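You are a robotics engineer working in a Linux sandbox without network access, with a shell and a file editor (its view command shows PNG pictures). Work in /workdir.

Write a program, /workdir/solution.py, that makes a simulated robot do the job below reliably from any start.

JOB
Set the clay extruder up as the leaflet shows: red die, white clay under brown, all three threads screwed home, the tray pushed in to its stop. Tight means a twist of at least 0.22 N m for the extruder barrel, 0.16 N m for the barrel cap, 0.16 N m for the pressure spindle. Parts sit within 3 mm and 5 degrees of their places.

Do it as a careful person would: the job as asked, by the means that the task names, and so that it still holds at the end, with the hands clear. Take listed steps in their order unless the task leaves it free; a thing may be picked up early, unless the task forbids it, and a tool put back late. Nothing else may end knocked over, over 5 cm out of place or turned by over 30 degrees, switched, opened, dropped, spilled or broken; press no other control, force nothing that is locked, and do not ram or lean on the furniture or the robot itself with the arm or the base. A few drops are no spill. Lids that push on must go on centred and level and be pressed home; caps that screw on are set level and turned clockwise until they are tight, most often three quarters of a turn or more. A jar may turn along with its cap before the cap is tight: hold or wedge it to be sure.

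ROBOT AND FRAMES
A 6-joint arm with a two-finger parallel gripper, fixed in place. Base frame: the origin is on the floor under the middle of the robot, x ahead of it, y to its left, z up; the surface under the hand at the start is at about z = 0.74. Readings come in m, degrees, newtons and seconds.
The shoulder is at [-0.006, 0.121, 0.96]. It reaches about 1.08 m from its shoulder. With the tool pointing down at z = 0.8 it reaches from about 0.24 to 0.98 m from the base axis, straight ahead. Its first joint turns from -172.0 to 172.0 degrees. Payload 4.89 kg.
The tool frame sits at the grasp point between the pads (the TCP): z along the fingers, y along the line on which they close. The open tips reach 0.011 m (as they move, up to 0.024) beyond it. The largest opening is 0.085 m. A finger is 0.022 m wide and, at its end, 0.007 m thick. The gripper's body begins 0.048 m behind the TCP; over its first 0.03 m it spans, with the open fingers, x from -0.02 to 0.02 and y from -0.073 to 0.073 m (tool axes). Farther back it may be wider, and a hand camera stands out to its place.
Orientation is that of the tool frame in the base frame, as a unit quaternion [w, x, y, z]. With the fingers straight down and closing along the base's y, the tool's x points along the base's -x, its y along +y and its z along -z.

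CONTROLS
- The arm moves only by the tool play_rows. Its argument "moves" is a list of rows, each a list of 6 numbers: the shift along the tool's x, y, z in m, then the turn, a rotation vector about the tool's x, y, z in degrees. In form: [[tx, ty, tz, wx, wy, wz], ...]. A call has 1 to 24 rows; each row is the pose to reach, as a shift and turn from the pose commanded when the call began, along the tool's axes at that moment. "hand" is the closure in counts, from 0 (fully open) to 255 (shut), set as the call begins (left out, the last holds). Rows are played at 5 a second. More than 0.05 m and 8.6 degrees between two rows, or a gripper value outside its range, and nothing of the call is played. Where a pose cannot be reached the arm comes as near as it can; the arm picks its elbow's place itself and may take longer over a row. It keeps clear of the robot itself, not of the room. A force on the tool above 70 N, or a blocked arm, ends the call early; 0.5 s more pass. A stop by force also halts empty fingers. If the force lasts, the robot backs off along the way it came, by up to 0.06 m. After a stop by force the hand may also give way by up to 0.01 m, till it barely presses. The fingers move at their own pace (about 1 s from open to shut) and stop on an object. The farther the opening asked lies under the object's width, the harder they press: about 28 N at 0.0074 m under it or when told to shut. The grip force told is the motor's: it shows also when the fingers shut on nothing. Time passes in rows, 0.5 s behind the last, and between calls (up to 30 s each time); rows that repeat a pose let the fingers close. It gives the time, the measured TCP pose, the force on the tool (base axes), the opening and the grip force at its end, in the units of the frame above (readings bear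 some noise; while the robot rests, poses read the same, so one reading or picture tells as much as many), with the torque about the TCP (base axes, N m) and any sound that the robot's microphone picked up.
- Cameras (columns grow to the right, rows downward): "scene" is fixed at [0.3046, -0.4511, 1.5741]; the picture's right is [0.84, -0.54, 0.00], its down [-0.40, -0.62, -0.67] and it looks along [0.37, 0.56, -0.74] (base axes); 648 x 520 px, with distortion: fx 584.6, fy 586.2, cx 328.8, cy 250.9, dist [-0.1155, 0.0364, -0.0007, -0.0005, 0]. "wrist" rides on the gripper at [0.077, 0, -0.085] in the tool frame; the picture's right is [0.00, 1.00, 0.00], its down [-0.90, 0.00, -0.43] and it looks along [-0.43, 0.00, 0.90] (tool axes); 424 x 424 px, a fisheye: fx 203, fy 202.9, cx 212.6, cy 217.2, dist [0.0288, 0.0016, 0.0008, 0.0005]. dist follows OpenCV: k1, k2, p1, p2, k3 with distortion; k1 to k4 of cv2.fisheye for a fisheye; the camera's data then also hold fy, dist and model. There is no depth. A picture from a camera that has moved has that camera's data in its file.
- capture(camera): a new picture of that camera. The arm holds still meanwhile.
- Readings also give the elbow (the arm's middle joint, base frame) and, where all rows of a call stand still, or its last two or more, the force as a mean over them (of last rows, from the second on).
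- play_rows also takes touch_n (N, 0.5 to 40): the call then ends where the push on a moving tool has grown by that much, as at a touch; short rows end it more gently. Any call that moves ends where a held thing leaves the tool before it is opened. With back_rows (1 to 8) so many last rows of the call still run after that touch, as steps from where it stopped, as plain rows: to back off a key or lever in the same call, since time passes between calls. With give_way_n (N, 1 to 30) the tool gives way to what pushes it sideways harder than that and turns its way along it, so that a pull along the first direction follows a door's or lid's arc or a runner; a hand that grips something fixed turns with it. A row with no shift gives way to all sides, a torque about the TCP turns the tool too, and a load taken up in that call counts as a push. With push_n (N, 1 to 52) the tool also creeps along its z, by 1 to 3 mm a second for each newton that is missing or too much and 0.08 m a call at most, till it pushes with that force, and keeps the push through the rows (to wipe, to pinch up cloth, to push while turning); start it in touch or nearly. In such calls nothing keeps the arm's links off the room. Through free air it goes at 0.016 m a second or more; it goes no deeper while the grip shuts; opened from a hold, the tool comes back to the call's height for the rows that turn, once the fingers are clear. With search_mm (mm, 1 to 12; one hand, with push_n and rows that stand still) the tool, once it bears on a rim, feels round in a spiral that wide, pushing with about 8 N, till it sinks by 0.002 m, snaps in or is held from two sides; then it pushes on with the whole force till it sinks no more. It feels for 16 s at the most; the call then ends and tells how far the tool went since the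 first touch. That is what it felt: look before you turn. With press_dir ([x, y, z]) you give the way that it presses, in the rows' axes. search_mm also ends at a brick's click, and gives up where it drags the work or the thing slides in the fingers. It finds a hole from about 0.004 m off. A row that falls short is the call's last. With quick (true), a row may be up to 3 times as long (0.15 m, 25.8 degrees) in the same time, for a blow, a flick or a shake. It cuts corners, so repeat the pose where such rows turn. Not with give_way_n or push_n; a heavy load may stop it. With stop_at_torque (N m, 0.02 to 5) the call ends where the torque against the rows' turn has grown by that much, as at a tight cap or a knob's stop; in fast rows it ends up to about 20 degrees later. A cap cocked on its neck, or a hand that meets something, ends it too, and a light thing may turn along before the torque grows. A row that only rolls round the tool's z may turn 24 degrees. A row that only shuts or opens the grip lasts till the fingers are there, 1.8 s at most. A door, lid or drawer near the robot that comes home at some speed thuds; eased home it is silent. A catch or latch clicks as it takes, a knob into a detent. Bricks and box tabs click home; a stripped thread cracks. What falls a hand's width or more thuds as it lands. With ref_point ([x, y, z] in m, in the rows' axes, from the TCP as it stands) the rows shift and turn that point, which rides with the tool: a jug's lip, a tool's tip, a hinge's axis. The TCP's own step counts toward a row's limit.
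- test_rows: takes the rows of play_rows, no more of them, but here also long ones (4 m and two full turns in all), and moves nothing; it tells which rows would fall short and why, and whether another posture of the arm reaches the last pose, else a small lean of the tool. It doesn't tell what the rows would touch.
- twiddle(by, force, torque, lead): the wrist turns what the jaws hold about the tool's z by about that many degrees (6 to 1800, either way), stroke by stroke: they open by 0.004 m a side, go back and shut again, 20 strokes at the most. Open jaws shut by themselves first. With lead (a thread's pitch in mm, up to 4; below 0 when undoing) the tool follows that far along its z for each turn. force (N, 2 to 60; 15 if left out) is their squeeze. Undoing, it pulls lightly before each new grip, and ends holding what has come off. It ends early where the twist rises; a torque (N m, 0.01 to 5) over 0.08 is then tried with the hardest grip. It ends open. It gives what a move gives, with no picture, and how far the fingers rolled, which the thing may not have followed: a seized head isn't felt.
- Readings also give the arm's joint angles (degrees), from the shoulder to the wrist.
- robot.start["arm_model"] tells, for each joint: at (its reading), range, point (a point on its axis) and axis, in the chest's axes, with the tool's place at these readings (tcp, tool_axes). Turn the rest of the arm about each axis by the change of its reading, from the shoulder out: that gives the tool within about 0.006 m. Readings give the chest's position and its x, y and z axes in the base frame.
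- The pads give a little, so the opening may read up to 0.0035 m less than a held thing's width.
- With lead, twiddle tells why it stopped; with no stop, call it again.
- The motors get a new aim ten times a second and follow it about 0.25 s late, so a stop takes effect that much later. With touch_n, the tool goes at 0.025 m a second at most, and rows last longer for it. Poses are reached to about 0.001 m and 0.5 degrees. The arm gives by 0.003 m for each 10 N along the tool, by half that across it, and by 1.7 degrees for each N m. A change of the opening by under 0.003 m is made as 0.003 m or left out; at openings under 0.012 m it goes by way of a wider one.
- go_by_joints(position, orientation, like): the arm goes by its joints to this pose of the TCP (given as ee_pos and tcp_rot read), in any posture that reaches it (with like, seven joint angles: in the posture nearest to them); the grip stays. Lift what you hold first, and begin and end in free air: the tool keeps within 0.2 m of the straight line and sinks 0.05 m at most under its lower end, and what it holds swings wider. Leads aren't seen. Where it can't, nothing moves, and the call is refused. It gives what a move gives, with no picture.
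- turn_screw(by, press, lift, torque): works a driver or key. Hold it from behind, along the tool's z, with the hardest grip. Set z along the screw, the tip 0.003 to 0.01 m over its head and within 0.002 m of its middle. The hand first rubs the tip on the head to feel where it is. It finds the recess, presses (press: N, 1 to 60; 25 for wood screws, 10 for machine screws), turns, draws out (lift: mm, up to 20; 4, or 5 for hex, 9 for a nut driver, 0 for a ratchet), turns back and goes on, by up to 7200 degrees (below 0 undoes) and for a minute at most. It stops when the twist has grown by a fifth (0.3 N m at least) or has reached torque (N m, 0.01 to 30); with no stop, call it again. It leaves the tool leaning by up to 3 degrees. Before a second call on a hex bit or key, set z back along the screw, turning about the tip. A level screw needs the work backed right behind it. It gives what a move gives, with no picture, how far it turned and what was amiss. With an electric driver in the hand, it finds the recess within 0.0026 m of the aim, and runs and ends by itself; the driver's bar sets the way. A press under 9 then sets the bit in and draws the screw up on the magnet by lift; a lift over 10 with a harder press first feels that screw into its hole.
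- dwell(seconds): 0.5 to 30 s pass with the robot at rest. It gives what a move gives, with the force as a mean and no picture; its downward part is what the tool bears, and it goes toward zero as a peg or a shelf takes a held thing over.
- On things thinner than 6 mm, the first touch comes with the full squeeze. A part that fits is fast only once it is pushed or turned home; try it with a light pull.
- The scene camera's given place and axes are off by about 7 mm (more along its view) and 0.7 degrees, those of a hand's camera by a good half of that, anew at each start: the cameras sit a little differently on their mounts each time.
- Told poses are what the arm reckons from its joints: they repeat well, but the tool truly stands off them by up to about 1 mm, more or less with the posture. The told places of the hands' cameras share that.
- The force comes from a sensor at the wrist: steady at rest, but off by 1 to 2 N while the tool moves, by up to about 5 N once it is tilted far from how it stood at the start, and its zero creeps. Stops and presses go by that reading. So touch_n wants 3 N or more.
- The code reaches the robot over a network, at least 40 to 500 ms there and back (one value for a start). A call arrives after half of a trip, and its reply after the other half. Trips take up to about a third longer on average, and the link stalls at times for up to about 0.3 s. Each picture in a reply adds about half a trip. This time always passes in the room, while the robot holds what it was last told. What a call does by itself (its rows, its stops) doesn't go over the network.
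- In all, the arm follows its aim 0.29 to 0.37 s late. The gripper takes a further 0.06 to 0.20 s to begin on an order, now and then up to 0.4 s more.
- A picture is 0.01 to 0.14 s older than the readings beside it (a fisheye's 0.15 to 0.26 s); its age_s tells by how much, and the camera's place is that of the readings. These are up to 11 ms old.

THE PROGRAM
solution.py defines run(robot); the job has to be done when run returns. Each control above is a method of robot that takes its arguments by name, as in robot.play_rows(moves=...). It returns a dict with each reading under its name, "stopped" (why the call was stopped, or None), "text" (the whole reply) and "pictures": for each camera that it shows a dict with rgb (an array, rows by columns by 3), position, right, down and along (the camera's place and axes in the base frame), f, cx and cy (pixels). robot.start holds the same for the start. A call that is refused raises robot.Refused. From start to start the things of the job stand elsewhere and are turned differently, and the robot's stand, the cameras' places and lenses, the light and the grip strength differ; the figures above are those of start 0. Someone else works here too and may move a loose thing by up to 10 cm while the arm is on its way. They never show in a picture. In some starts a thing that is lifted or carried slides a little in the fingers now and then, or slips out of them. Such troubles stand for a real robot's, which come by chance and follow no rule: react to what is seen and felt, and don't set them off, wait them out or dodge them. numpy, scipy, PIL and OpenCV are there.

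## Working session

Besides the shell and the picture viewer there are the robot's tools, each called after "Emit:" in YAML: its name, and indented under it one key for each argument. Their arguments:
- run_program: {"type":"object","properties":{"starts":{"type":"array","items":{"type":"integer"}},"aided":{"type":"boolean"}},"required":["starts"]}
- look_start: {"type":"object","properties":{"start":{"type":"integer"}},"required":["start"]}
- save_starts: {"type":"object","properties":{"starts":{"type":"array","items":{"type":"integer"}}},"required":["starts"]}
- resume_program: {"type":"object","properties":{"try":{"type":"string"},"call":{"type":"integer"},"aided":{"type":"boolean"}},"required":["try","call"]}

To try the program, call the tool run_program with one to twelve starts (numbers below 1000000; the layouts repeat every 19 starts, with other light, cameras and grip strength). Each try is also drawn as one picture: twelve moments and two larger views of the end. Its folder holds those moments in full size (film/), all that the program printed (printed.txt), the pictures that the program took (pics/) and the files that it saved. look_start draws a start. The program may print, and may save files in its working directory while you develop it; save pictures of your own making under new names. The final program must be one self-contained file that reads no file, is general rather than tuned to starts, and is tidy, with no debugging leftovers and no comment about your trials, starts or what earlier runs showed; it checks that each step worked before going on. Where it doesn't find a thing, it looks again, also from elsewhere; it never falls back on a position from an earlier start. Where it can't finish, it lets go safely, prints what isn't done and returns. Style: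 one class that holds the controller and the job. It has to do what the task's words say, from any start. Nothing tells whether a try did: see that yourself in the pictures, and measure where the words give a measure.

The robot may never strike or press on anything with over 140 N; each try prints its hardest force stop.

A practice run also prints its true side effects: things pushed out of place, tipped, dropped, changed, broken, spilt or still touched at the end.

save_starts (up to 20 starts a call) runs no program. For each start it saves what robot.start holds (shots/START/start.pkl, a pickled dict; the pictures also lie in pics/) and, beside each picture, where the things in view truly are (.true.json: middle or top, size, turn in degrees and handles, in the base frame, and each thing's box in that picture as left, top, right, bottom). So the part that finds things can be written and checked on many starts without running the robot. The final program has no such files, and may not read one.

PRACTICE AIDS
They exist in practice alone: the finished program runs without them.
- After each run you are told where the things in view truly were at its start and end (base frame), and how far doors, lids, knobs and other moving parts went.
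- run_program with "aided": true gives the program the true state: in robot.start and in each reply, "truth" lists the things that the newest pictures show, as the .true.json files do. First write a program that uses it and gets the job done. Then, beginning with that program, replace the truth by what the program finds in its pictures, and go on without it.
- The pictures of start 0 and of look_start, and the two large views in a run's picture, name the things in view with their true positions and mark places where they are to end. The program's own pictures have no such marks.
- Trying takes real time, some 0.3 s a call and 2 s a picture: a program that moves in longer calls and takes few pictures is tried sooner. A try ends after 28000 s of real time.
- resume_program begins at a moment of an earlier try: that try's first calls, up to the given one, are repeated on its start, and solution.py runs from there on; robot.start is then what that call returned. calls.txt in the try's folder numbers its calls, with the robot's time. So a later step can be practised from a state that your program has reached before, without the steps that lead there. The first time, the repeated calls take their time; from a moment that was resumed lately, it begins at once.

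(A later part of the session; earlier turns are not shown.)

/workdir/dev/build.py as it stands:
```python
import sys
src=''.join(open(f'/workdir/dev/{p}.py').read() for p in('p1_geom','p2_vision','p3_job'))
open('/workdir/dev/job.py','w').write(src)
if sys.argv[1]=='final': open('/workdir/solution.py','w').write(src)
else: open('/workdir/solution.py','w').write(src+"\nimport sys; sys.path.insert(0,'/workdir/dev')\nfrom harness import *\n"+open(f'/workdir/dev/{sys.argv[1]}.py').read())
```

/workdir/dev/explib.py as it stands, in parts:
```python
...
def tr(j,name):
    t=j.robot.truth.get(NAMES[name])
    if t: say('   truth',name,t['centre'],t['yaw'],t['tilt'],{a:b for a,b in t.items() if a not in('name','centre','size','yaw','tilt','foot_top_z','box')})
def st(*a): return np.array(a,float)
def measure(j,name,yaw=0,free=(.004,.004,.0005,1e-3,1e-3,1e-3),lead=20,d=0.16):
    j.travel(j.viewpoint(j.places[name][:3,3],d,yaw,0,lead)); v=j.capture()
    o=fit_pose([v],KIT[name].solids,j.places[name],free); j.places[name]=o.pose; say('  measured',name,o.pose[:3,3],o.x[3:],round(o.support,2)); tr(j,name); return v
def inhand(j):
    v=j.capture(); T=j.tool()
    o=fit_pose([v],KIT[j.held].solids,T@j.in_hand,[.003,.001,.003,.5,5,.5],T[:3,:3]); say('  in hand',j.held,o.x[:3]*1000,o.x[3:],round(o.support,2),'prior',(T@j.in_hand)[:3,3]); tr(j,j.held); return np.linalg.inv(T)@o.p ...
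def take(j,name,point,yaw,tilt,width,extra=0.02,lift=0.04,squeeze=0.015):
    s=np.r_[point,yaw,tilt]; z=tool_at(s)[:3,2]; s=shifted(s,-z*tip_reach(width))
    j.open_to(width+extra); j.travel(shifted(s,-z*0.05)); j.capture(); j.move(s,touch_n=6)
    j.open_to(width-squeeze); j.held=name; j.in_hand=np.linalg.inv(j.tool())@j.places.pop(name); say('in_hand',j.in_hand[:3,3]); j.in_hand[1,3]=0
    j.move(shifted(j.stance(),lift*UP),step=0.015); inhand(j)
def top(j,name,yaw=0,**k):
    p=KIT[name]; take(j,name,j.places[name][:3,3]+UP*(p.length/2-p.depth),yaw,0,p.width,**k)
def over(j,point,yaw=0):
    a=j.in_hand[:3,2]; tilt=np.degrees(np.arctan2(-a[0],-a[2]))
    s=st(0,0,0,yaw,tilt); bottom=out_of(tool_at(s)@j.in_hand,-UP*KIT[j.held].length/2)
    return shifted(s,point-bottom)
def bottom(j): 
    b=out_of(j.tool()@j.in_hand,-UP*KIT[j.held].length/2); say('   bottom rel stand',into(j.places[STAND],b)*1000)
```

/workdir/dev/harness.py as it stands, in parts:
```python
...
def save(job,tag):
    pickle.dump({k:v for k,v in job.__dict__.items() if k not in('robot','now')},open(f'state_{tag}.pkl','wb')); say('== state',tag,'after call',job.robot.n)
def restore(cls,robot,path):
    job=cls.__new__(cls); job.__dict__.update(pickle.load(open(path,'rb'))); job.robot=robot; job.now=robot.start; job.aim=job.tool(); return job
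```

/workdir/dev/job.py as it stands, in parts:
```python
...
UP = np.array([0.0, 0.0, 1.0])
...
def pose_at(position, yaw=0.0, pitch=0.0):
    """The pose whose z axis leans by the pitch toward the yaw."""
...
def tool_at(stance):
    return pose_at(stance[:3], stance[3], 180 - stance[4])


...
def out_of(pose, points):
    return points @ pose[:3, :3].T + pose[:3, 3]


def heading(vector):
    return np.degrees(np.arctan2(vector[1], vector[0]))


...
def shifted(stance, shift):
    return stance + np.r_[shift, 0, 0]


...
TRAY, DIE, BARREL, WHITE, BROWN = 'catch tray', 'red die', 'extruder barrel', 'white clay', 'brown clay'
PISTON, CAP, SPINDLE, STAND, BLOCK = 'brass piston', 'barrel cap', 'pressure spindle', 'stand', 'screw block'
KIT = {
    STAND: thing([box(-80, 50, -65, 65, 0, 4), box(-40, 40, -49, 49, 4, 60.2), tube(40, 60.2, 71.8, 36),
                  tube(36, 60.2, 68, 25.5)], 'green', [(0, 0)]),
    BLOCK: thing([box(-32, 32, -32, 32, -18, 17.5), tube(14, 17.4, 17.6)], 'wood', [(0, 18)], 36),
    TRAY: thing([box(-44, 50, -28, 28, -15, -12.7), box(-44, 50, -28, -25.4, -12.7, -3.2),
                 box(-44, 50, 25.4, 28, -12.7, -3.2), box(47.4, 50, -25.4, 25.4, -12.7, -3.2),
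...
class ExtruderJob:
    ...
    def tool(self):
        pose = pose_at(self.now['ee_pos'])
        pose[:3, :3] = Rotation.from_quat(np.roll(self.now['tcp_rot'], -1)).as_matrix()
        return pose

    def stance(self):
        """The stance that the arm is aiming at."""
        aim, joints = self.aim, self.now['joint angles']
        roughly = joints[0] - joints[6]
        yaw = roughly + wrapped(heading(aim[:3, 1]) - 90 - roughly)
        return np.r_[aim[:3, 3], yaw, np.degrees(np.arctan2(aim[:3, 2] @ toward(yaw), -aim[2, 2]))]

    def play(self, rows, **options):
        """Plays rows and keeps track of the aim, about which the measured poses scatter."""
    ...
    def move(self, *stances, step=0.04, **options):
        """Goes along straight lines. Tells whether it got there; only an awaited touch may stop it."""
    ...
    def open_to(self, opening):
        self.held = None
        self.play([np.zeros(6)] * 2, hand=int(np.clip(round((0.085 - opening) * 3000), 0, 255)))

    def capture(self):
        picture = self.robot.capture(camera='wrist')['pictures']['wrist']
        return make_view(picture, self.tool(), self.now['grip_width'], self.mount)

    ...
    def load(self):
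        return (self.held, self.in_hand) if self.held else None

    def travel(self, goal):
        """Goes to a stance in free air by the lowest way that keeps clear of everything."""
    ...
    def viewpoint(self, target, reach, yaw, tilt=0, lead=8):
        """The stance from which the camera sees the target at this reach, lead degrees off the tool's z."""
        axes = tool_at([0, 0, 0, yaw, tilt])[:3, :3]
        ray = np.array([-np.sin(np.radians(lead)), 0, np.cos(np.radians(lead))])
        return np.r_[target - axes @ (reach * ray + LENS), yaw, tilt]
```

```bash
cd /workdir; d=$(ls -d runs/* | tail -1); echo $d; sed 's/mean force: \[[^]]*\]//; s/the force on the tool changed.*//' $d/log.txt | grep -v 'capture$' | cut -c1-240
```

```text
runs/012_start0
1 play 3  t 245.8 [0.6649, 0.0265, 0.9447] j6 30.9 F [0.0, 0.0, -0.5] [0.01, 0.02, 0.02] w 0.0528 0.2
2 play 7  t 247.9 [0.7376, 0.0273, 0.9527] j6 -9.4 F [-0.6, -0.2, 0.0] [0.06, -0.1, 0.01] w 0.0528 0.1
4 play 2 {'hand': 105} t 249.0 [0.7376, 0.0272, 0.9528] j6 -9.3 F [-0.3, -0.2, 0.2] [0.05, -0.04, 0.02] w 0.0496 0.0 
5 play 6  t 251.0 [0.7974, 0.0505, 0.8194] j6 -6.8 F [-0.1, 0.5, 0.4] [-0.06, -0.01, 0.01] w 0.0496 0.1
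  measured white clay [0.7767 0.0504 0.754 ] [-0.  0. -0.] 0.11
   truth white clay [0.773, 0.11, 0.754] 19.0 0 {}
7 play 2 {'hand': 120} t 252.3 [0.7974, 0.0505, 0.8195] j6 -6.8 F [-0.3, 0.3, 0.4] [-0.03, -0.05, 0.01] w 0.0447 0.0 
8 play 15  t 256.1 [0.7764, 0.0507, 0.827] j6 -96.8 F [-0.2, 0.4, 0.5] [-0.04, -0.02, 0.03] w 0.0447 0.2
10 play 3 {'touch_n': 6} t 259.0 [0.7764, 0.0506, 0.7777] j6 -96.7 F [0.2, -0.1, 0.6] [0.05, 0.03, 0.03] w 0.0447 0.1
11 play 2 {'hand': 186} t 260.5 [0.7764, 0.0506, 0.7777] j6 -96.7 F [0.2, -0.2, 0.6] [0.06, 0.02, 0.03] w 0.0229 0.1 
in_hand [ 0.0002 -0.0003  0.0237]
12 play 4  t 261.9 [0.7765, 0.0507, 0.8168] j6 -96.7 F [-0.3, 0.0, -0.6] [0.03, -0.04, -0.01] w 0.0229 0.1
  in hand white clay [-0.2583  0.1142 -1.041 ] [ 0.0287 -2.0067 -0.0001] 0.17 prior [0.7765 0.0505 0.7931]
   truth white clay [0.773, 0.124, 0.754] 18.0 0 {}
14 play 19  t 266.6 [0.6655, 0.0267, 0.9528] j6 -10.4 F [0.0, -0.3, 0.6] [0.08, -0.01, 0.01] w 0.0229 0.0
  in hand white clay [ 0.3687 -0.3037 -0.2086] [ 0.0249 -0.7352  0.0004] 0.2 prior [0.6653 0.0267 0.9291]
   truth white clay [0.773, 0.124, 0.754] 18.0 0 {}
== state white after call 15
16 play 2 {'touch_n': 4} t 268.8 [0.6657, 0.0266, 0.9268] j6 -10.4 F [0.4, -0.1, 0.6] [0.03, 0.06, 0.0] w 0.0229 0.1 stopped in row 2: 
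   bottom rel stand [  0.1653   0.0533 148.8534]
  in hand white clay [-1.4601  0.3482 -1.1058] [-0.0167  0.0578  0.    ] 0.3 prior [0.6655 0.0266 0.9031]
   truth white clay [0.773, 0.124, 0.754] 18.0 0 {}
18 play 2 {'hand': 144} t 270.3 [0.6657, 0.0267, 0.9267] j6 -10.4 F [0.7, -0.2, 0.2] [0.05, 0.09, 0.01] w 0.0368 0.1 
19 play 2  t 271.4 [0.6657, 0.0266, 0.9568] j6 -10.4 F [0.3, -0.2, -0.3] [0.05, 0.04, 0.01] w 0.0368 0.1
20 play 3  t 272.6 [0.7374, 0.0268, 0.9523] j6 -9.3 F [0.1, -0.2, 0.1] [0.06, 0.03, 0.03] w 0.0368 0.2
   truth white clay [0.773, 0.124, 0.754] 18.0 0 {}
22 play 2 {'hand': 105} t 274.1 [0.7373, 0.0267, 0.9522] j6 -9.3 F [0.0, -0.5, 0.0] [0.1, 0.02, 0.04] w 0.0496 0.1 
23 play 6  t 276.0 [0.8409, 0.1249, 0.8188] j6 -0.8 F [-0.3, -0.2, 0.1] [0.02, -0.05, 0.04] w 0.0496 0.1
  measured brown clay [0.8182 0.127  0.7536] [-0. -0. -0.] 0.98
   truth brown clay [0.818, 0.125, 0.754] 77.0 0 {}
25 play 2 {'hand': 120} t 277.4 [0.8408, 0.1247, 0.819] j6 -0.8 F [-0.4, -0.1, 0.1] [0.02, -0.06, 0.03] w 0.0447 0.1 
26 play 2  t 278.4 [0.8177, 0.1264, 0.8267] j6 -0.7 F [0.2, -0.1, 0.0] [0.03, 0.03, 0.01] w 0.0447 0.1
28 play 3 {'touch_n': 6} t 281.4 [0.8185, 0.1267, 0.7772] j6 -0.6 F [0.0, 0.2, 0.6] [-0.03, 0.0, 0.02] w 0.0447 0.0
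29 play 2 {'hand': 225} t 283.0 [0.8185, 0.1267, 0.7774] j6 -0.6 F [0.1, 0.0, 1.0] [-0.01, 0.04, 0.02] w 0.0249 28.3 
in_hand [0.0004 0.0004 0.0238]
30 play 4  t 284.4 [0.8187, 0.1267, 0.8167] j6 -0.6 F [0.1, -0.2, -0.5] [0.06, 0.0, 0.0] w 0.0249 27.8
  in hand brown clay [ 1.4281  0.8042 -0.9858] [ 0.0507 -1.4501  0.0005] 0.67 prior [0.8184 0.1266 0.7929]
   truth brown clay [0.818, 0.125, 0.791] 78.0 0 {}
32 play 18  t 289.2 [0.6654, 0.0275, 0.9526] j6 -10.2 F [0.0, 0.0, -0.4] [0.03, -0.01, 0.02] w 0.0249 27.7
  in hand brown clay [-0.8553  0.5428  3.5978] [ 0.08    0.0737 -0.0003] 0.83 prior [0.6652 0.0274 0.9288]
   truth brown clay [0.665, 0.026, 0.927] 78.0 0 {}
== state brown after call 33
34 play 2 {'touch_n': 4} t 291.4 [0.6654, 0.0275, 0.9268] j6 -10.3 F [-0.1, -0.3, 0.7] [0.05, 0.02, 0.03] w 0.0249 28.0 stopped in row 2: 
   bottom rel stand [ -0.2253   0.7829 148.7149]
  in hand brown clay [-1.4805  0.9524  3.7973] [ 0.072  -7.4164  0.0046] 0.75 prior [0.6651 0.0274 0.903 ]
   truth brown clay [0.665, 0.026, 0.901] 78.0 0 {}
36 play 2 {'hand': 144} t 292.9 [0.6654, 0.0275, 0.9268] j6 -10.3 F [0.1, -0.1, 0.4] [0.04, 0.01, 0.01] w 0.0368 0.1 
37 play 2  t 294.0 [0.6656, 0.0274, 0.9567] j6 -10.3 F [0.0, -0.2, -0.3] [0.05, -0.01, 0.0] w 0.0368 0.0
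38 play 3  t 295.2 [0.7381, 0.0269, 0.9521] j6 -9.2 F [-0.7, -0.2, 0.3] [0.04, -0.1, 0.01] w 0.0368 0.0
   truth brown clay [0.666, 0.025, 0.832] 78.0 0 {}
40 play 2 {'hand': 105} t 296.6 [0.738, 0.0268, 0.952] j6 -9.3 F [-0.6, 0.0, 0.0] [0.03, -0.09, 0.01] w 0.0496 0.1 
41 play 10  t 299.2 [0.8659, -0.2526, 0.8127] j6 -26.7 F [-0.3, 0.0, 0.2] [0.02, -0.03, 0.0] w 0.0496 0.2
  measured brass piston [ 0.8444 -0.2505  0.748 ] [ 0. -0. -0.] 0.8
   truth brass piston [0.844, -0.252, 0.748] 148.0 0 {}
43 play 2 {'hand': 114} t 300.4 [0.8659, -0.2523, 0.8126] j6 -26.7 F [-0.2, 0.0, 0.2] [0.02, -0.02, 0.0] w 0.0467 0.1 
44 play 2  t 301.4 [0.844, -0.2502, 0.822] j6 -27.2 F [0.6, 0.1, 0.3] [0.03, 0.07, 0.01] w 0.0467 0.1
46 play 3 {'touch_n': 6} t 304.4 [0.8444, -0.2504, 0.7718] j6 -27.2 F [-0.2, -0.5, 0.6] [0.08, -0.04, 0.01] w 0.0467 0.1
47 play 2 {'hand': 219} t 306.0 [0.8444, -0.2504, 0.7719] j6 -27.2 F [0.0, -0.4, 0.8] [0.06, -0.02, 0.0] w 0.0264 27.7 
in_hand [ 0.0001 -0.0002  0.0239]
48 play 4  t 307.4 [0.8443, -0.2502, 0.8123] j6 -27.2 F [0.1, -0.2, -1.1] [0.04, 0.02, 0.02] w 0.0264 27.7
  in hand brass piston [-1.5953  0.5538  1.8068] [ 0.1038 -0.7836  0.0003] 0.98 prior [ 0.8442 -0.2502  0.7884]
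   truth brass piston [0.844, -0.251, 0.789] 148.0 0 {}
50 play 14  t 309.1 [0.7287, -0.1634, 0.8478] j6 -24.9 F [0.2, -0.3, 0.1] [0.07, 0.05, 0.01] w 0.0116 0.0 stopped in row 5: the held thing left the tool; the commanded pose is now the measured one
```

```bash
cd /workdir
cat > dev/e3.py <<'E'
exec(open('/workdir/dev/explib.py').read())
def run(robot):
    r=Spy(robot); j=restore(ExtruderJob,r,'/workdir/runs/012_start0/state_brown.pkl'); S=j.places[STAND]; j.held=None
    j.places[BARREL]=S@pose_at(UP*0.113); mouth=out_of(S,UP*0.163)
    j.places[WHITE]=pose_at([0.773,0.125,0.754]); j.places[PISTON]=pose_at([0.774,-0.226,0.748])
    j.move(shifted(j.stance(),0.05*UP))
    def peek():
        j.travel(j.viewpoint(mouth,0.135,0,0,2)); j.capture()
    for name,sq in ((WHITE,0.015),(PISTON,0.015)):
        j.open_to(0.05); measure(j,name); top(j,name,0,squeeze=sq)
        j.travel(over(j,mouth+0.012*UP,0)); inhand(j); save(j,name.split()[0])
        j.move(over(j,mouth-0.02*UP,0),touch_n=4); bottom(j); inhand(j)
        j.open_to(KIT[name].width+0.012); j.move(shifted(j.stance(),0.03*UP)); peek(); tr(j,name)
    j.open_to(0.07); measure(j,CAP); top(j,CAP,0)
    j.travel(over(j,mouth+0.012*UP,100)); inhand(j); save(j,'cap')
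    j.move(over(j,mouth-0.02*UP,100),touch_n=4); bottom(j); inhand(j); save(j,'cap2')
    j.play([np.zeros(6)]*5,push_n=6); bottom(j)
    for i in range(4):
        j.play([[0,0,0,0,0,7.5*(k+1)] for k in range(8)],push_n=6,stop_at_torque=0.2); bottom(j)
        if j.now['stopped']: break
    inhand(j); j.held=None
    for i in range(3):
        j.now=r.twiddle(by=1080,force=28,torque=0.26,lead=2); j.aim=j.tool(); j.capture(); tr(j,CAP)
        if j.now['stopped']: break
    save(j,'capped')
E
python3 dev/build.py e3
cat > dev/lg.sh <<'E'
#!/bin/bash
d=${1:-$(ls -d /workdir/runs/* | tail -1)}; echo $d; sed 's/mean force: \[[^]]*\]//; s/the force on the tool changed.*//' $d/log.txt | grep -v 'capture$' | cut -c1-${W:-240}
E
chmod +x dev/lg.sh
```

```text
(no output)
```

Emit:
resume_program:
  try: "012_start0"
  call: 179
  aided: true

```text
start 0: the program crashed; ended at 347 s after 28 calls; force stops 0; side effects: extruder piston on the floor; picture: runs/013_start0/film.png
truly, at the start (base frame, m): star die middle [0.632, 0.142, 0.762], turned -84.0 degrees; white clay roll middle [0.775, 0.05, 0.754], turned 10.0 degrees; brown clay roll middle [0.818, 0.125, 0.754], turned 77.0 degrees; brass piston middle [0.844, -0.252, 0.748], turned 148.0 degrees; catch tray middle [0.637, 0.318, 0.755], turned -160.0 degrees; extruder barrel middle [0.849, 0.313, 0.762], turned -156.0 degrees; barrel cap middle [0.613, -0.156, 0.75], turned 177.0 degrees; pressure spindle middle [0.694, -0.11, 0.761], turned 1.0 degrees; roof beam middle [0.632, 0.427, 0.759], turned 0.0 degrees; square die middle [0.568, 0.135, 0.762], turned -84.0 degrees; roof beam middle [0.632, 0.465, 0.759], turned 0.0 degrees
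truly, at the end (base frame, m): extruder barrel middle [0.665, 0.025, 0.853], turned -144.0 degrees; barrel cap middle [0.613, -0.156, 0.75], turned 177.0 degrees; pressure spindle middle [0.694, -0.11, 0.761], turned 1.0 degrees; screw block middle [0.81, -0.145, 0.758], turned -90.0 degrees; extruder leaflet middle [0.984, 0.025, 0.873], turned -90.0 degrees; coil die middle [0.695, 0.149, 0.762], turned -84.0 degrees; die board middle [0.632, 0.142, 0.749], turned -84.0 degrees
Traceback (most recent call last):
  File "solution.py", line 489, in run
    j.open_to(0.05); measure(j,name); top(j,name,0,squeeze=sq)
                                      ~~~^^^^^^^^^^^^^^^^^^^^^
  File "<string>", line 21, in top
  File "<string>", line 19, in take
  File "solution.py", line 379, in move
    self.play(rows + rows[-1:], **options)
    ~~~~~~~~~^^^^^^^^^^^^^^^^^^^^^^^^^^^^^
  File "solution.py", line 372, in play
    raise RuntimeError(f'the {name} slipped out of the fingers')
RuntimeError: the brass piston slipped out of the fingers
```

```bash
cd /workdir; dev/lg.sh | grep -v "play [0-9]*  t\|'hand'"
```

```text
/workdir/runs/013_start0
  measured white clay [0.7727 0.1253 0.7537] [-0. -0. -0.] 0.87
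   truth white clay [0.773, 0.124, 0.754] 18.0 0 {}
8 play 3 {'touch_n': 6} t 321.7 [0.7724, 0.1245, 0.7769] j6 -0.3 F [0.1, -0.3, 0.2] [0.07, 0.01, 0.02] w 0.0447 0.1
in_hand [-0.0003  0.0008  0.0233]
  in hand white clay [-1.1954  0.6877  1.5114] [-0.057  -1.4546 -0.0006] 0.77 prior [0.7727 0.1246 0.794 ]
   truth white clay [0.772, 0.123, 0.795] 18.0 0 {}
  in hand white clay [-0.4559  0.3572  0.6172] [-0.0983 -1.0837 -0.0007] 0.86 prior [0.6659 0.0264 0.9294]
   truth white clay [0.665, 0.026, 0.93] 18.0 0 {}
== state white after call 13
14 play 2 {'touch_n': 4} t 331.3 [0.6648, 0.0268, 0.9268] j6 -10.3 F [0.3, -0.4, 1.3] [0.06, 0.0, 0.0] w 0.0252 27.8 stopped in row 2: 
   bottom rel stand [ -0.2266   0.1796 149.2491]
  in hand white clay [-2.8484  0.1793  2.9701] [ 0.0615 -3.9478  0.0022] 0.76 prior [0.6651 0.0268 0.9035]
   truth white clay [0.665, 0.026, 0.904] 18.0 0 {}
   truth white clay [0.665, 0.025, 0.861] 14.0 0 {}
  measured brass piston [ 0.7754 -0.2264  0.748 ] [-0.  0. -0.] 0.12
   truth brass piston [0.563, 1.403, 0.014] 71.0 90 {}
26 play 3 {'touch_n': 6} t 344.2 [0.7749, -0.2259, 0.7719] j6 -27.9 F [-0.1, -0.2, 0.4] [0.05, -0.03, 0.0] w 0.0467 0.0
in_hand [-0.0005 -0.0005  0.0239]
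```

View /workdir/runs/013_start0/film.png

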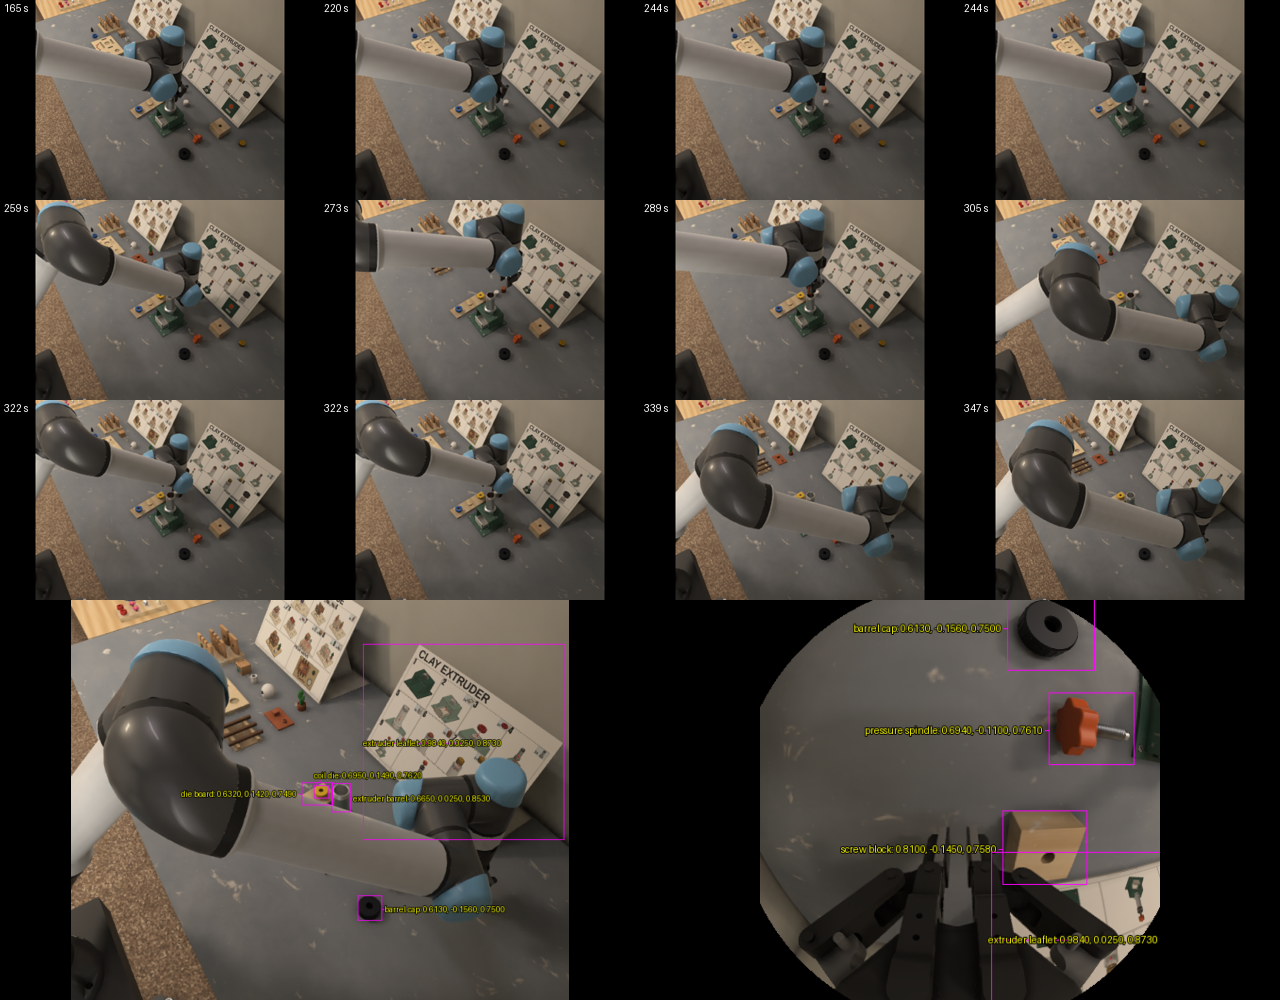

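```bash
cd /workdir; head -12 runs/013_start0/log.txt | cut -c1-200; sed -n '172,184p' runs/013_start0/calls.txt; python3 - <<'E'
import pickle,glob
for f in sorted(glob.glob('runs/013_start0/pics/*.pkl')):
    d=pickle.load(open(f,'rb')); print(f,d['read']['time'],[(t['centre'],t['tilt']) for t in d['truth'] if 'piston' in t['name']])
E
```

```text
1 play 3  t 312.6 [0.6657, 0.0274, 0.9969] j6 -10.3 F [-0.3, 0.2, -1.0] [0.0, -0.04, -0.01] w 0.0264 27.7
2 play 2 {'hand': 105} t 314.0 [0.6657, 0.0274, 0.9979] j6 -10.3 F [-0.3, -0.2, -0.7] [0.04, -0.03, 0.01] w 0.0496 0.0 mean force: [-0.21, 0.02, -0.76] heard: thud, thud
3 play 8  t 316.3 [0.7948, 0.1242, 0.8189] j6 -0.8 F [-0.1, -0.2, 0.0] [0.05, -0.04, 0.02] w 0.0496 0.0 heard: thud
4 capture
  measured white clay [0.7727 0.1253 0.7537] [-0. -0. -0.] 0.87
   truth white clay [0.773, 0.124, 0.754] 18.0 0 {}
5 play 2 {'hand': 120} t 317.6 [0.7947, 0.1241, 0.819] j6 -0.4 F [-0.2, -0.7, 0.0] [0.12, -0.04, 0.01] w 0.0447 0.2 mean force: [-0.22, -0.41, -0.04]
6 play 2  t 318.7 [0.773, 0.1243, 0.8266] j6 -0.4 F [0.2, -0.2, -0.4] [0.07, 0.04, 0.02] w 0.0447 0.1
7 capture
8 play 3 {'touch_n': 6} t 321.7 [0.7724, 0.1245, 0.7769] j6 -0.3 F [0.1, -0.3, 0.2] [0.07, 0.01, 0.02] w 0.0447 0.1
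9 play 2 {'hand': 225} t 323.3 [0.7723, 0.1245, 0.777] j6 -0.8 F [-0.1, -0.1, 0.5] [0.03, 0.02, 0.01] w 0.0252 27.9 mean force: [-0.08, -0.26, 0.46]
in_hand [-0.0003  0.0008  0.0233]
172 300.5 s play_rows
173 301.6 s play_rows
174 301.6 s capture
175 304.5 s play_rows
176 306.2 s play_rows
177 307.6 s play_rows
178 307.7 s capture
179 311.3 s play_rows
180 312.6 s play_rows
181 314.0 s play_rows
182 316.3 s play_rows
183 316.3 s capture
184 317.6 s play_rows
runs/013_start0/pics/004.pkl 316.3 [([0.553, 1.374, 0.014], 90)]
runs/013_start0/pics/007.pkl 318.7 [([0.563, 1.403, 0.014], 90)]
runs/013_start0/pics/011.pkl 324.7 [([0.563, 1.403, 0.014], 90)]
runs/013_start0/pics/013.pkl 329.2 [([0.563, 1.403, 0.014], 90)]
runs/013_start0/pics/015.pkl 331.3 [([0.563, 1.403, 0.014], 90)]
runs/013_start0/pics/019.pkl 335.0 [([0.563, 1.403, 0.014], 90)]
runs/013_start0/pics/022.pkl 339.1 [([0.563, 1.403, 0.014], 90)]
runs/013_start0/pics/025.pkl 341.3 [([0.563, 1.403, 0.014], 90)]
```

```bash
cd /workdir; python3 - <<'E'
s=open('dev/e3.py').read()
s=s.replace("    j.move(shifted(j.stance(),0.05*UP))\n","""    if j.now['finger_force']>10:
        j.held=PISTON; j.in_hand=np.linalg.inv(tool_at([0,0,0,0,0]))@pose_at([0,0,-0.0239]); j.places.pop(PISTON)
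        spot=np.array([0.55,-0.03,j.table]); j.travel(over(j,spot+0.01*UP)); j.move(over(j,spot-0.003*UP),touch_n=4); j.open_to(0.05); j.places[PISTON]=pose_at(spot+0.0085*UP)
    j.move(shifted(j.stance(),0.05*UP))
""")
open('dev/e3.py','w').write(s)
E
python3 dev/build.py e3
```

```text
(no output)
```

Emit:
resume_program:
  try: "012_start0"
  call: 179
  aided: true

```text
start 0: the program ran to its end; ended at 472 s after 62 calls; force stops 0; side effects: none; picture: runs/014_start0/film.png
truly, at the start (base frame, m): star die middle [0.632, 0.142, 0.762], turned -84.0 degrees; white clay roll middle [0.775, 0.05, 0.754], turned 10.0 degrees; brown clay roll middle [0.818, 0.125, 0.754], turned 77.0 degrees; brass piston middle [0.844, -0.252, 0.748], turned 148.0 degrees; catch tray middle [0.637, 0.318, 0.755], turned -160.0 degrees; extruder barrel middle [0.849, 0.313, 0.762], turned -156.0 degrees; barrel cap middle [0.613, -0.156, 0.75], turned 177.0 degrees; pressure spindle middle [0.694, -0.11, 0.761], turned 1.0 degrees; roof beam middle [0.632, 0.427, 0.759], turned 0.0 degrees; square die middle [0.568, 0.135, 0.762], turned -84.0 degrees; roof beam middle [0.632, 0.465, 0.759], turned 0.0 degrees
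truly, at the end (base frame, m): brass piston middle [0.665, 0.025, 0.884], turned 146.0 degrees; catch tray middle [0.654, 0.025, 0.76], turned -90.0 degrees; extruder barrel middle [0.665, 0.025, 0.853], turned -144.0 degrees; barrel cap middle [0.665, 0.025, 0.901], turned -77.0 degrees; pressure spindle middle [0.694, -0.11, 0.761], turned 1.0 degrees; coil die middle [0.695, 0.149, 0.762], turned -84.0 degrees; die board middle [0.632, 0.142, 0.749], turned -84.0 degrees; square die middle [0.568, 0.135, 0.762], turned -84.0 degrees; screw block middle [0.81, -0.145, 0.758], turned -90.0 degrees; extruder leaflet middle [0.984, 0.025, 0.873], turned -90.0 degrees; roof beam middle [0.632, 0.427, 0.759], turned 0.0 degrees
```

```bash
cd /workdir; dev/lg.sh | grep -v "play [0-9]*  t\|'hand'" | tail -48
```

```text
17 play 2 {'touch_n': 4} t 339.4 [0.6655, 0.0264, 0.9267] j6 -10.4 F [0.1, -0.2, 0.9] [0.02, -0.01, 0.01] w 0.0252 27.6 stopped in row 2: 
   bottom rel stand [  0.0358  -0.2225 149.2547]
  in hand white clay [-4.4452  0.7214  4.5758] [ 0.0119 -4.9261  0.0005] 0.83 prior [0.6654 0.0264 0.9035]
   truth white clay [0.665, 0.025, 0.904] 18.0 0 {}
   truth white clay [0.665, 0.025, 0.861] 17.0 0 {}
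  measured brass piston [ 0.5502 -0.0293  0.748 ] [ 0. -0. -0.] 0.88
   truth brass piston [0.55, -0.031, 0.748] 147.0 0 {}
29 play 3 {'touch_n': 6} t 353.9 [0.5501, -0.0287, 0.7721] j6 -19.3 F [0.0, -0.1, 0.3] [0.04, 0.0, 0.03] w 0.0467 0.1
in_hand [-0.0001 -0.0006  0.0241]
  in hand brass piston [-1.4984  0.2096  1.2882] [-0.0555 -1.1684 -0.0005] 0.95 prior [ 0.5504 -0.0285  0.7882]
   truth brass piston [0.55, -0.029, 0.789] 146.0 0 {}
  in hand brass piston [-1.1074  0.6379  3.5006] [-0.0356 -0.5936 -0.0001] 0.94 prior [0.6654 0.0264 0.9227]
   truth brass piston [0.666, 0.025, 0.92] 146.0 0 {}
== state brass after call 34
35 play 2 {'touch_n': 4} t 361.5 [0.6652, 0.0261, 0.9267] j6 -10.4 F [-0.5, 0.0, 0.4] [-0.04, -0.09, 0.02] w 0.0264 27.6 stopped in row 1: 
   bottom rel stand [ -0.0226  -0.5218 154.3359]
  in hand brass piston [0.943  0.6902 1.3211] [ 0.0049  1.5877 -0.0001] 0.88 prior [0.6653 0.0261 0.9026]
   truth brass piston [0.666, 0.025, 0.9] 146.0 0 {}
   truth brass piston [0.665, 0.025, 0.884] 146.0 0 {}
  measured barrel cap [ 0.6142 -0.1544  0.7487] [ 0.  0. -0.] 0.84
   truth barrel cap [0.613, -0.156, 0.75] 177.0 0 {}
47 play 3 {'touch_n': 6} t 376.4 [0.6134, -0.1539, 0.7642] j6 -29.1 F [-0.2, -0.3, 0.5] [0.07, -0.01, 0.01] w 0.0667 0.0
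in_hand [-0.0007 -0.0005  0.0157]
  in hand barrel cap [-0.5181  0.4681  0.3878] [-0.0457 -0.5131 -0.0003] 0.85 prior [ 0.6152 -0.1545  0.7878]
   truth barrel cap [0.614, -0.155, 0.789] 177.0 0 {}
  in hand barrel cap [-1.2037  0.0273  0.264 ] [-0.0885 -0.4393 -0.0005] 0.68 prior [0.6653 0.0268 0.9246]
   truth barrel cap [0.665, 0.025, 0.926] -83.0 0 {}
== state cap after call 52
53 play 2 {'touch_n': 4} t 385.9 [0.6654, 0.0254, 0.9214] j6 -110.5 F [0.2, 0.0, 0.7] [0.0, 0.1, -0.01] w 0.0464 28.2 stopped in row 1: 
   bottom rel stand [  0.0044  -0.5102 155.9599]
  in hand barrel cap [-1.2944  0.2803 -0.0181] [-0.0551  0.1649 -0.    ] 0.74 prior [0.6653 0.0261 0.9057]
   truth barrel cap [0.665, 0.025, 0.907] -83.0 0 {}
== state cap2 after call 54
55 play 5 {'push_n': 6} t 387.6 [0.6655, 0.0254, 0.9214] j6 -110.5 F [-1.0, 0.2, 5.0] [0.0, 0.05, -0.01] w 0.0464 27.9 
   bottom rel stand [  0.1044  -0.5107 155.9599]
56 play 8 {'push_n': 6, 'stop_at_torque': 0.2} t 389.8 [0.6651, 0.0256, 0.9211] j6 -50.6 F [-1.0, 0.3, 5.0] [0.04, 0.08, 0.06] w 0.0464 27.7
   bottom rel stand [  0.37    -0.5901 155.6609]
57 play 8 {'push_n': 6, 'stop_at_torque': 0.2} t 392.1 [0.6648, 0.0262, 0.921] j6 9.4 F [-3.7, 1.7, 5.2] [0.05, 0.05, 0.07] w 0.0464 28.1
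   bottom rel stand [  0.0817  -0.6551 155.5586]
58 play 8 {'push_n': 6, 'stop_at_torque': 0.2} t 394.3 [0.6651, 0.0264, 0.9207] j6 69.3 F [1.0, 2.6, 4.5] [0.0, 0.06, 0.06] w 0.0464 27.8
   bottom rel stand [ -0.1215  -0.8542 155.2581]
59 play 8 {'push_n': 6, 'stop_at_torque': 0.2} t 396.6 [0.6655, 0.0261, 0.9201] j6 129.3 F [1.1, 2.2, 4.8] [0.04, 0.02, 0.04] w 0.0464 27.9
   bottom rel stand [ -0.2632  -0.8827 154.656 ]
  in hand barrel cap [-0.6756 -0.1621  0.6911] [ 0.064  -0.7346  0.0005] 0.67 prior [0.665  0.0257 0.9044]
   truth barrel cap [0.665, 0.025, 0.906] 37.0 0 {}
61 twid 0 {'by': 1080, 'force': 28, 'torque': 0.26, 'lead': 2} t 471.4 [0.6654, 0.0261, 0.918] j6 15.4 F [-0.1, 0.0, 0.1] [0.0, -0.01, 0.02] w 0.0687 0.1  fingers rolled: 815.0 strokes: 7 stopped: the twist at the wrist rose to the torque a
   truth barrel cap [0.665, 0.025, 0.901] -77.0 0 {}
== state capped after call 62
```

```bash
cd /workdir
tail -1 runs/014_start0/calls.txt; cat > dev/e3.py <<'E'
exec(open('/workdir/dev/explib.py').read())
def run(robot):
    r=Spy(robot); j=restore(ExtruderJob,r,'/workdir/runs/014_start0/state_capped.pkl'); S=j.places[STAND]; j.held=None
    j.places[CAP]=S@pose_at(UP*0.161)
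    j.move(shifted(j.stance(),0.04*UP))
    measure(j,BLOCK,free=(.004,.004,.0005,1e-3,1e-3,2),d=0.17,lead=12); B=j.places[BLOCK]
    measure(j,SPINDLE,free=(.004,.004,.0005,1e-3,1e-3,3),yaw=-89,d=0.17)
    P=j.places[SPINDLE]; yaw=heading(P[:3,2]); z=tool_at(st(0,0,0,yaw,-45))[:3,2]
    take(j,SPINDLE,out_of(P,UP*0.0257)+z*0.010,yaw,-45,0.044,0.022,0.05)
    hole=out_of(B,UP*0.018)
    j.travel(over(j,hole+0.02*UP,0)); inhand(j); j.move(over(j,hole+0.005*UP,0)); inhand(j); save(j,'block')
    j.move(over(j,hole-0.045*UP,0),touch_n=4); bottom(j); inhand(j)
    j.places[SPINDLE]=j.tool()@j.in_hand
    j.open_to(0.066); j.move(shifted(j.stance(),-0.06*j.tool()[:3,2])); j.capture(); tr(j,SPINDLE)
    j.places[SPINDLE]=pose_at(j.places[SPINDLE][:3,3]); save(j,'stood')
    measure(j,SPINDLE,free=(.002,.002,.002,1,1,1e-3),d=0.15); top(j,SPINDLE,0,lift=0.05)
    hole=out_of(S,UP*0.171)
    j.travel(over(j,hole+0.012*UP,100)); inhand(j); save(j,'spindle')
    j.move(over(j,hole-0.04*UP,100),touch_n=4); bottom(j); inhand(j); save(j,'spindle2')
    j.play([np.zeros(6)]*5,push_n=6); bottom(j)
    for i in range(4):
        j.play([[0,0,0,0,0,7.5*(k+1)] for k in range(8)],push_n=6,stop_at_torque=0.2); bottom(j)
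        if j.now['stopped']: break
    inhand(j); j.held=None; save(j,'spindle3')
    for i in range(3):
        j.now=r.twiddle(by=1800,force=28,torque=0.26,lead=2); j.aim=j.tool(); j.capture(); tr(j,SPINDLE); tr(j,PISTON)
        if j.now['stopped']: break
    j.move(shifted(j.stance(),0.06*UP))
E
python3 dev/build.py e3
```

```text
241 471.5 s capture
```

Emit:
resume_program:
  try: "014_start0"
  call: 241
  aided: true

```text
start 0: the program ran to its end; ended at 662 s after 47 calls; force stops 0; side effects: extruder piston on the floor; picture: runs/015_start0/film.png
truly, at the start (base frame, m): star die middle [0.632, 0.142, 0.762], turned -84.0 degrees; white clay roll middle [0.775, 0.05, 0.754], turned 10.0 degrees; brown clay roll middle [0.818, 0.125, 0.754], turned 77.0 degrees; brass piston middle [0.844, -0.252, 0.748], turned 148.0 degrees; catch tray middle [0.637, 0.318, 0.755], turned -160.0 degrees; extruder barrel middle [0.849, 0.313, 0.762], turned -156.0 degrees; barrel cap middle [0.613, -0.156, 0.75], turned 177.0 degrees; pressure spindle middle [0.694, -0.11, 0.761], turned 1.0 degrees; roof beam middle [0.632, 0.427, 0.759], turned 0.0 degrees; square die middle [0.568, 0.135, 0.762], turned -84.0 degrees; roof beam middle [0.632, 0.465, 0.759], turned 0.0 degrees
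truly, at the end (base frame, m): white clay roll middle [0.773, 0.124, 0.754], turned 18.0 degrees; catch tray middle [0.654, 0.025, 0.76], turned -90.0 degrees; extruder barrel middle [0.665, 0.025, 0.853], turned -144.0 degrees; barrel cap middle [0.613, -0.156, 0.75], turned 177.0 degrees; pressure spindle middle [0.665, 0.026, 0.885], turned 107.0 degrees; coil die middle [0.697, 0.132, 0.76], turned -92.0 degrees; square die middle [0.568, 0.135, 0.762], turned -84.0 degrees; die board middle [0.632, 0.142, 0.749], turned -84.0 degrees; screw block middle [0.81, -0.145, 0.758], turned -90.0 degrees; extruder leaflet middle [0.984, 0.025, 0.873], turned -90.0 degrees
```

```bash
cd /workdir; dev/lg.sh | grep -v "play [0-9]*  t" | tail -58
```

```text
/workdir/runs/015_start0
  measured screw block [ 0.8106 -0.1432  0.758 ] [ 0.     -0.      0.1265] 0.84
   truth screw block [0.81, -0.145, 0.758] -90.0 0 {}
  measured pressure spindle [ 0.6944 -0.1098  0.7611] [-0.     -0.     -0.8197] 0.59
   truth pressure spindle [0.694, -0.11, 0.761] 1.0 90 {}
6 play 2 {'hand': 57} t 410.7 [0.6938, -0.1292, 0.8359] j6 65.7 F [0.4, -0.3, 0.3] [0.06, 0.07, 0.01] w 0.0664 0.1 
9 play 3 {'touch_n': 6} t 416.0 [0.6937, -0.1443, 0.7697] j6 42.7 F [1.1, -1.3, 0.6] [0.14, 0.12, 0.13] w 0.0664 0.0
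10 play 2 {'hand': 168} t 417.7 [0.6941, -0.1436, 0.7697] j6 42.8 F [1.1, -1.5, 1.0] [0.18, 0.1, 0.1] w 0.0452 28.1 
in_hand [0.0177 0.0004 0.03  ]
  in hand pressure spindle [ 1.0357 -0.2376  0.1554] [-0.0043 -1.0092  0.0042] 0.73 prior [ 0.6939 -0.1097  0.8102]
   truth pressure spindle [0.693, -0.109, 0.81] 0.0 90 {}
  in hand pressure spindle [ 0.8301  0.8172 -0.341 ] [-0.7467 -0.1265  0.744 ] 0.77 prior [ 0.8105 -0.1437  0.8304]
   truth pressure spindle [0.81, -0.145, 0.829] 90.0 1 {}
  in hand pressure spindle [ 4.3906  0.8359 -4.2464] [ 0.017   0.2486 -0.0171] 0.72 prior [ 0.8108 -0.1437  0.8149]
   truth pressure spindle [0.81, -0.145, 0.814] 90.0 0 {}
== state block after call 16
17 play 3 {'touch_n': 4} t 428.4 [0.8014, -0.1435, 0.8168] j6 -20.1 F [2.0, 2.3, 1.0] [-0.21, 0.23, -0.26] w 0.0452 27.8 stopped in row 2: 
   bottom rel stand [ 144.3784 -170.7915    9.3317]
  in hand pressure spindle [ 3.6117 -0.3816 -3.3766] [-0.0238  0.2448  0.0238] 0.55 prior [ 0.8102 -0.1435  0.7831]
   truth pressure spindle [0.81, -0.145, 0.782] 90.0 1 {}
19 play 2 {'hand': 57} t 429.9 [0.8014, -0.1436, 0.8169] j6 -20.1 F [2.5, 2.6, 0.2] [-0.22, 0.25, -0.25] w 0.0664 0.0 
   truth pressure spindle [0.81, -0.145, 0.782] 90.0 0 {}
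== state stood after call 21
  measured pressure spindle [ 0.8112 -0.1436  0.782 ] [-0.0363 -0.0293  0.    ] 0.33
   truth pressure spindle [0.81, -0.145, 0.782] 90.0 0 {}
24 play 2 {'hand': 66} t 434.9 [0.8359, -0.1433, 0.8393] j6 -20.2 F [-0.6, 0.1, -0.2] [0.0, -0.1, 0.0] w 0.0635 0.0 
27 play 3 {'touch_n': 6} t 439.1 [0.8114, -0.1437, 0.8219] j6 -20.8 F [-0.5, 0.0, 0.8] [0.01, -0.08, 0.01] w 0.0635 0.0
28 play 2 {'hand': 171} t 440.9 [0.8114, -0.1437, 0.8221] j6 -20.8 F [-0.3, 0.1, 1.1] [0.0, -0.07, 0.01] w 0.0455 28.1 
in_hand [-0.0001  0.      0.0401]
  in hand pressure spindle [-0.5797  0.1599  1.6328] [-0.3416 -0.3873 -0.0032] 0.45 prior [ 0.8117 -0.144   0.8313]
   truth pressure spindle [0.811, -0.145, 0.831] 90.0 0 {}
  in hand pressure spindle [ 1.5191  0.2135 -1.517 ] [-0.0293 -0.1438 -0.0002] 0.48 prior [0.6654 0.0272 0.9563]
   truth pressure spindle [0.665, 0.026, 0.956] -170.0 0 {}
== state spindle after call 32
33 play 3 {'touch_n': 4} t 450.3 [0.6656, 0.0273, 0.9442] j6 -109.9 F [0.0, -0.5, -0.2] [0.08, 0.01, 0.03] w 0.0455 28.1
   bottom rel stand [  0.4476   0.4793 130.3812]
  in hand pressure spindle [ 0.3223 -0.0752 -0.2447] [ 0.1893 -1.9856  0.0044] 0.42 prior [0.6657 0.0271 0.9041]
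   truth pressure spindle [0.666, 0.026, 0.904] -170.0 0 {}
== state spindle2 after call 34
35 play 5 {'push_n': 6} t 452.0 [0.6659, 0.0272, 0.9335] j6 -109.9 F [-0.1, 0.1, -0.2] [0.03, -0.01, 0.02] w 0.0455 27.6 
   bottom rel stand [  0.7471   0.378  119.6812]
36 play 8 {'push_n': 6, 'stop_at_torque': 0.2} t 454.3 [0.6661, 0.0267, 0.9253] j6 -50.0 F [-1.4, -2.3, 4.6] [0.09, 0.05, 0.04] w 0.0455 27.9
   bottom rel stand [  1.342   -0.1677 111.4833]
37 play 8 {'push_n': 6, 'stop_at_torque': 0.2} t 456.5 [0.6651, 0.0265, 0.9254] j6 10.1 F [-2.7, -1.0, 6.7] [0.12, 0.11, 0.05] w 0.0455 27.6
   bottom rel stand [ -0.0902  -0.8934 111.5848]
38 play 8 {'push_n': 6, 'stop_at_torque': 0.2} t 458.7 [0.6651, 0.0272, 0.9251] j6 70.2 F [-1.5, -0.3, 4.7] [0.15, 0.03, 0.03] w 0.0455 27.8
   bottom rel stand [ -0.2585   0.0544 111.2825]
39 play 8 {'push_n': 6, 'stop_at_torque': 0.2} t 461.1 [0.6657, 0.0279, 0.9252] j6 130.2 F [0.0, 2.1, 4.9] [0.08, 0.01, 0.03] w 0.0455 27.5
   bottom rel stand [  0.3123   0.9221 111.3815]
  in hand pressure spindle [-1.1137  0.4976  1.0154] [-0.0501 -2.5589 -0.0015] 0.42 prior [0.6658 0.0277 0.8851]
   truth pressure spindle [0.666, 0.027, 0.885] -50.0 0 {}
== state spindle3 after call 40
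41 twid 0 {'by': 1800, 'force': 28, 'torque': 0.26, 'lead': 2} t 527.6 [0.6676, 0.0275, 0.9266] j6 150.7 F [0.0, -0.1, -0.1] [0.02, 0.01, 0.02] w 0.0676 0.1  fingers rolled: 920.0 strokes: 6
   truth pressure spindle [0.665, 0.027, 0.885] 109.0 0 {}
43 twid 0 {'by': 1800, 'force': 28, 'torque': 0.26, 'lead': 2} t 593.5 [0.6658, 0.028, 0.9276] j6 151.4 F [0.3, 0.1, 0.2] [0.0, 0.02, 0.0] w 0.0676 0.0  fingers rolled: 900.0 strokes: 6
   truth pressure spindle [0.667, 0.027, 0.885] -72.0 0 {}
45 twid 0 {'by': 1800, 'force': 28, 'torque': 0.26, 'lead': 2} t 660.4 [0.665, 0.0267, 0.9286] j6 151.9 F [0.0, -0.1, 0.0] [0.02, -0.01, 0.0] w 0.0676 0.2  fingers rolled: 900.0 strokes: 6
   truth pressure spindle [0.665, 0.026, 0.885] 107.0 0 {}
```

```bash
cd /workdir
python3 - <<'E'
import pickle,numpy as np,cv2
ims=[]
for s in (1,2):
    d=pickle.load(open(f'runs/004_start{s}/shots.pkl','rb'))
    for x in d['shots'][:8]:
        if x['cam']=='wrist' and len(ims)<(4 if s==1 else 8): ims.append(x['pic']['rgb']); print(s,x['tag'],x['read']['ee_pos'],x['read']['joint angles'][6])
a=np.vstack([np.hstack(ims[:4]),np.hstack(ims[4:8])]); cv2.imwrite('tmp/a.png',a[...,::-1])
E
```

```text
1 over [0.5197, 0.0496, 1.0793] -10.7
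1 survey [0.4576, 0.2863, 0.9795] 19.9
1 survey [0.6487, 0.2856, 0.9798] 14.1
1 survey [0.648, 0.0259, 0.9798] -10.6
2 over [0.5204, 0.0504, 1.0802] -10.7
2 survey [0.5916, 0.2524, 0.9798] 12.2
2 survey [0.7819, 0.2518, 0.9804] 9.1
2 survey [0.782, -0.0084, 0.98] -11.4
```

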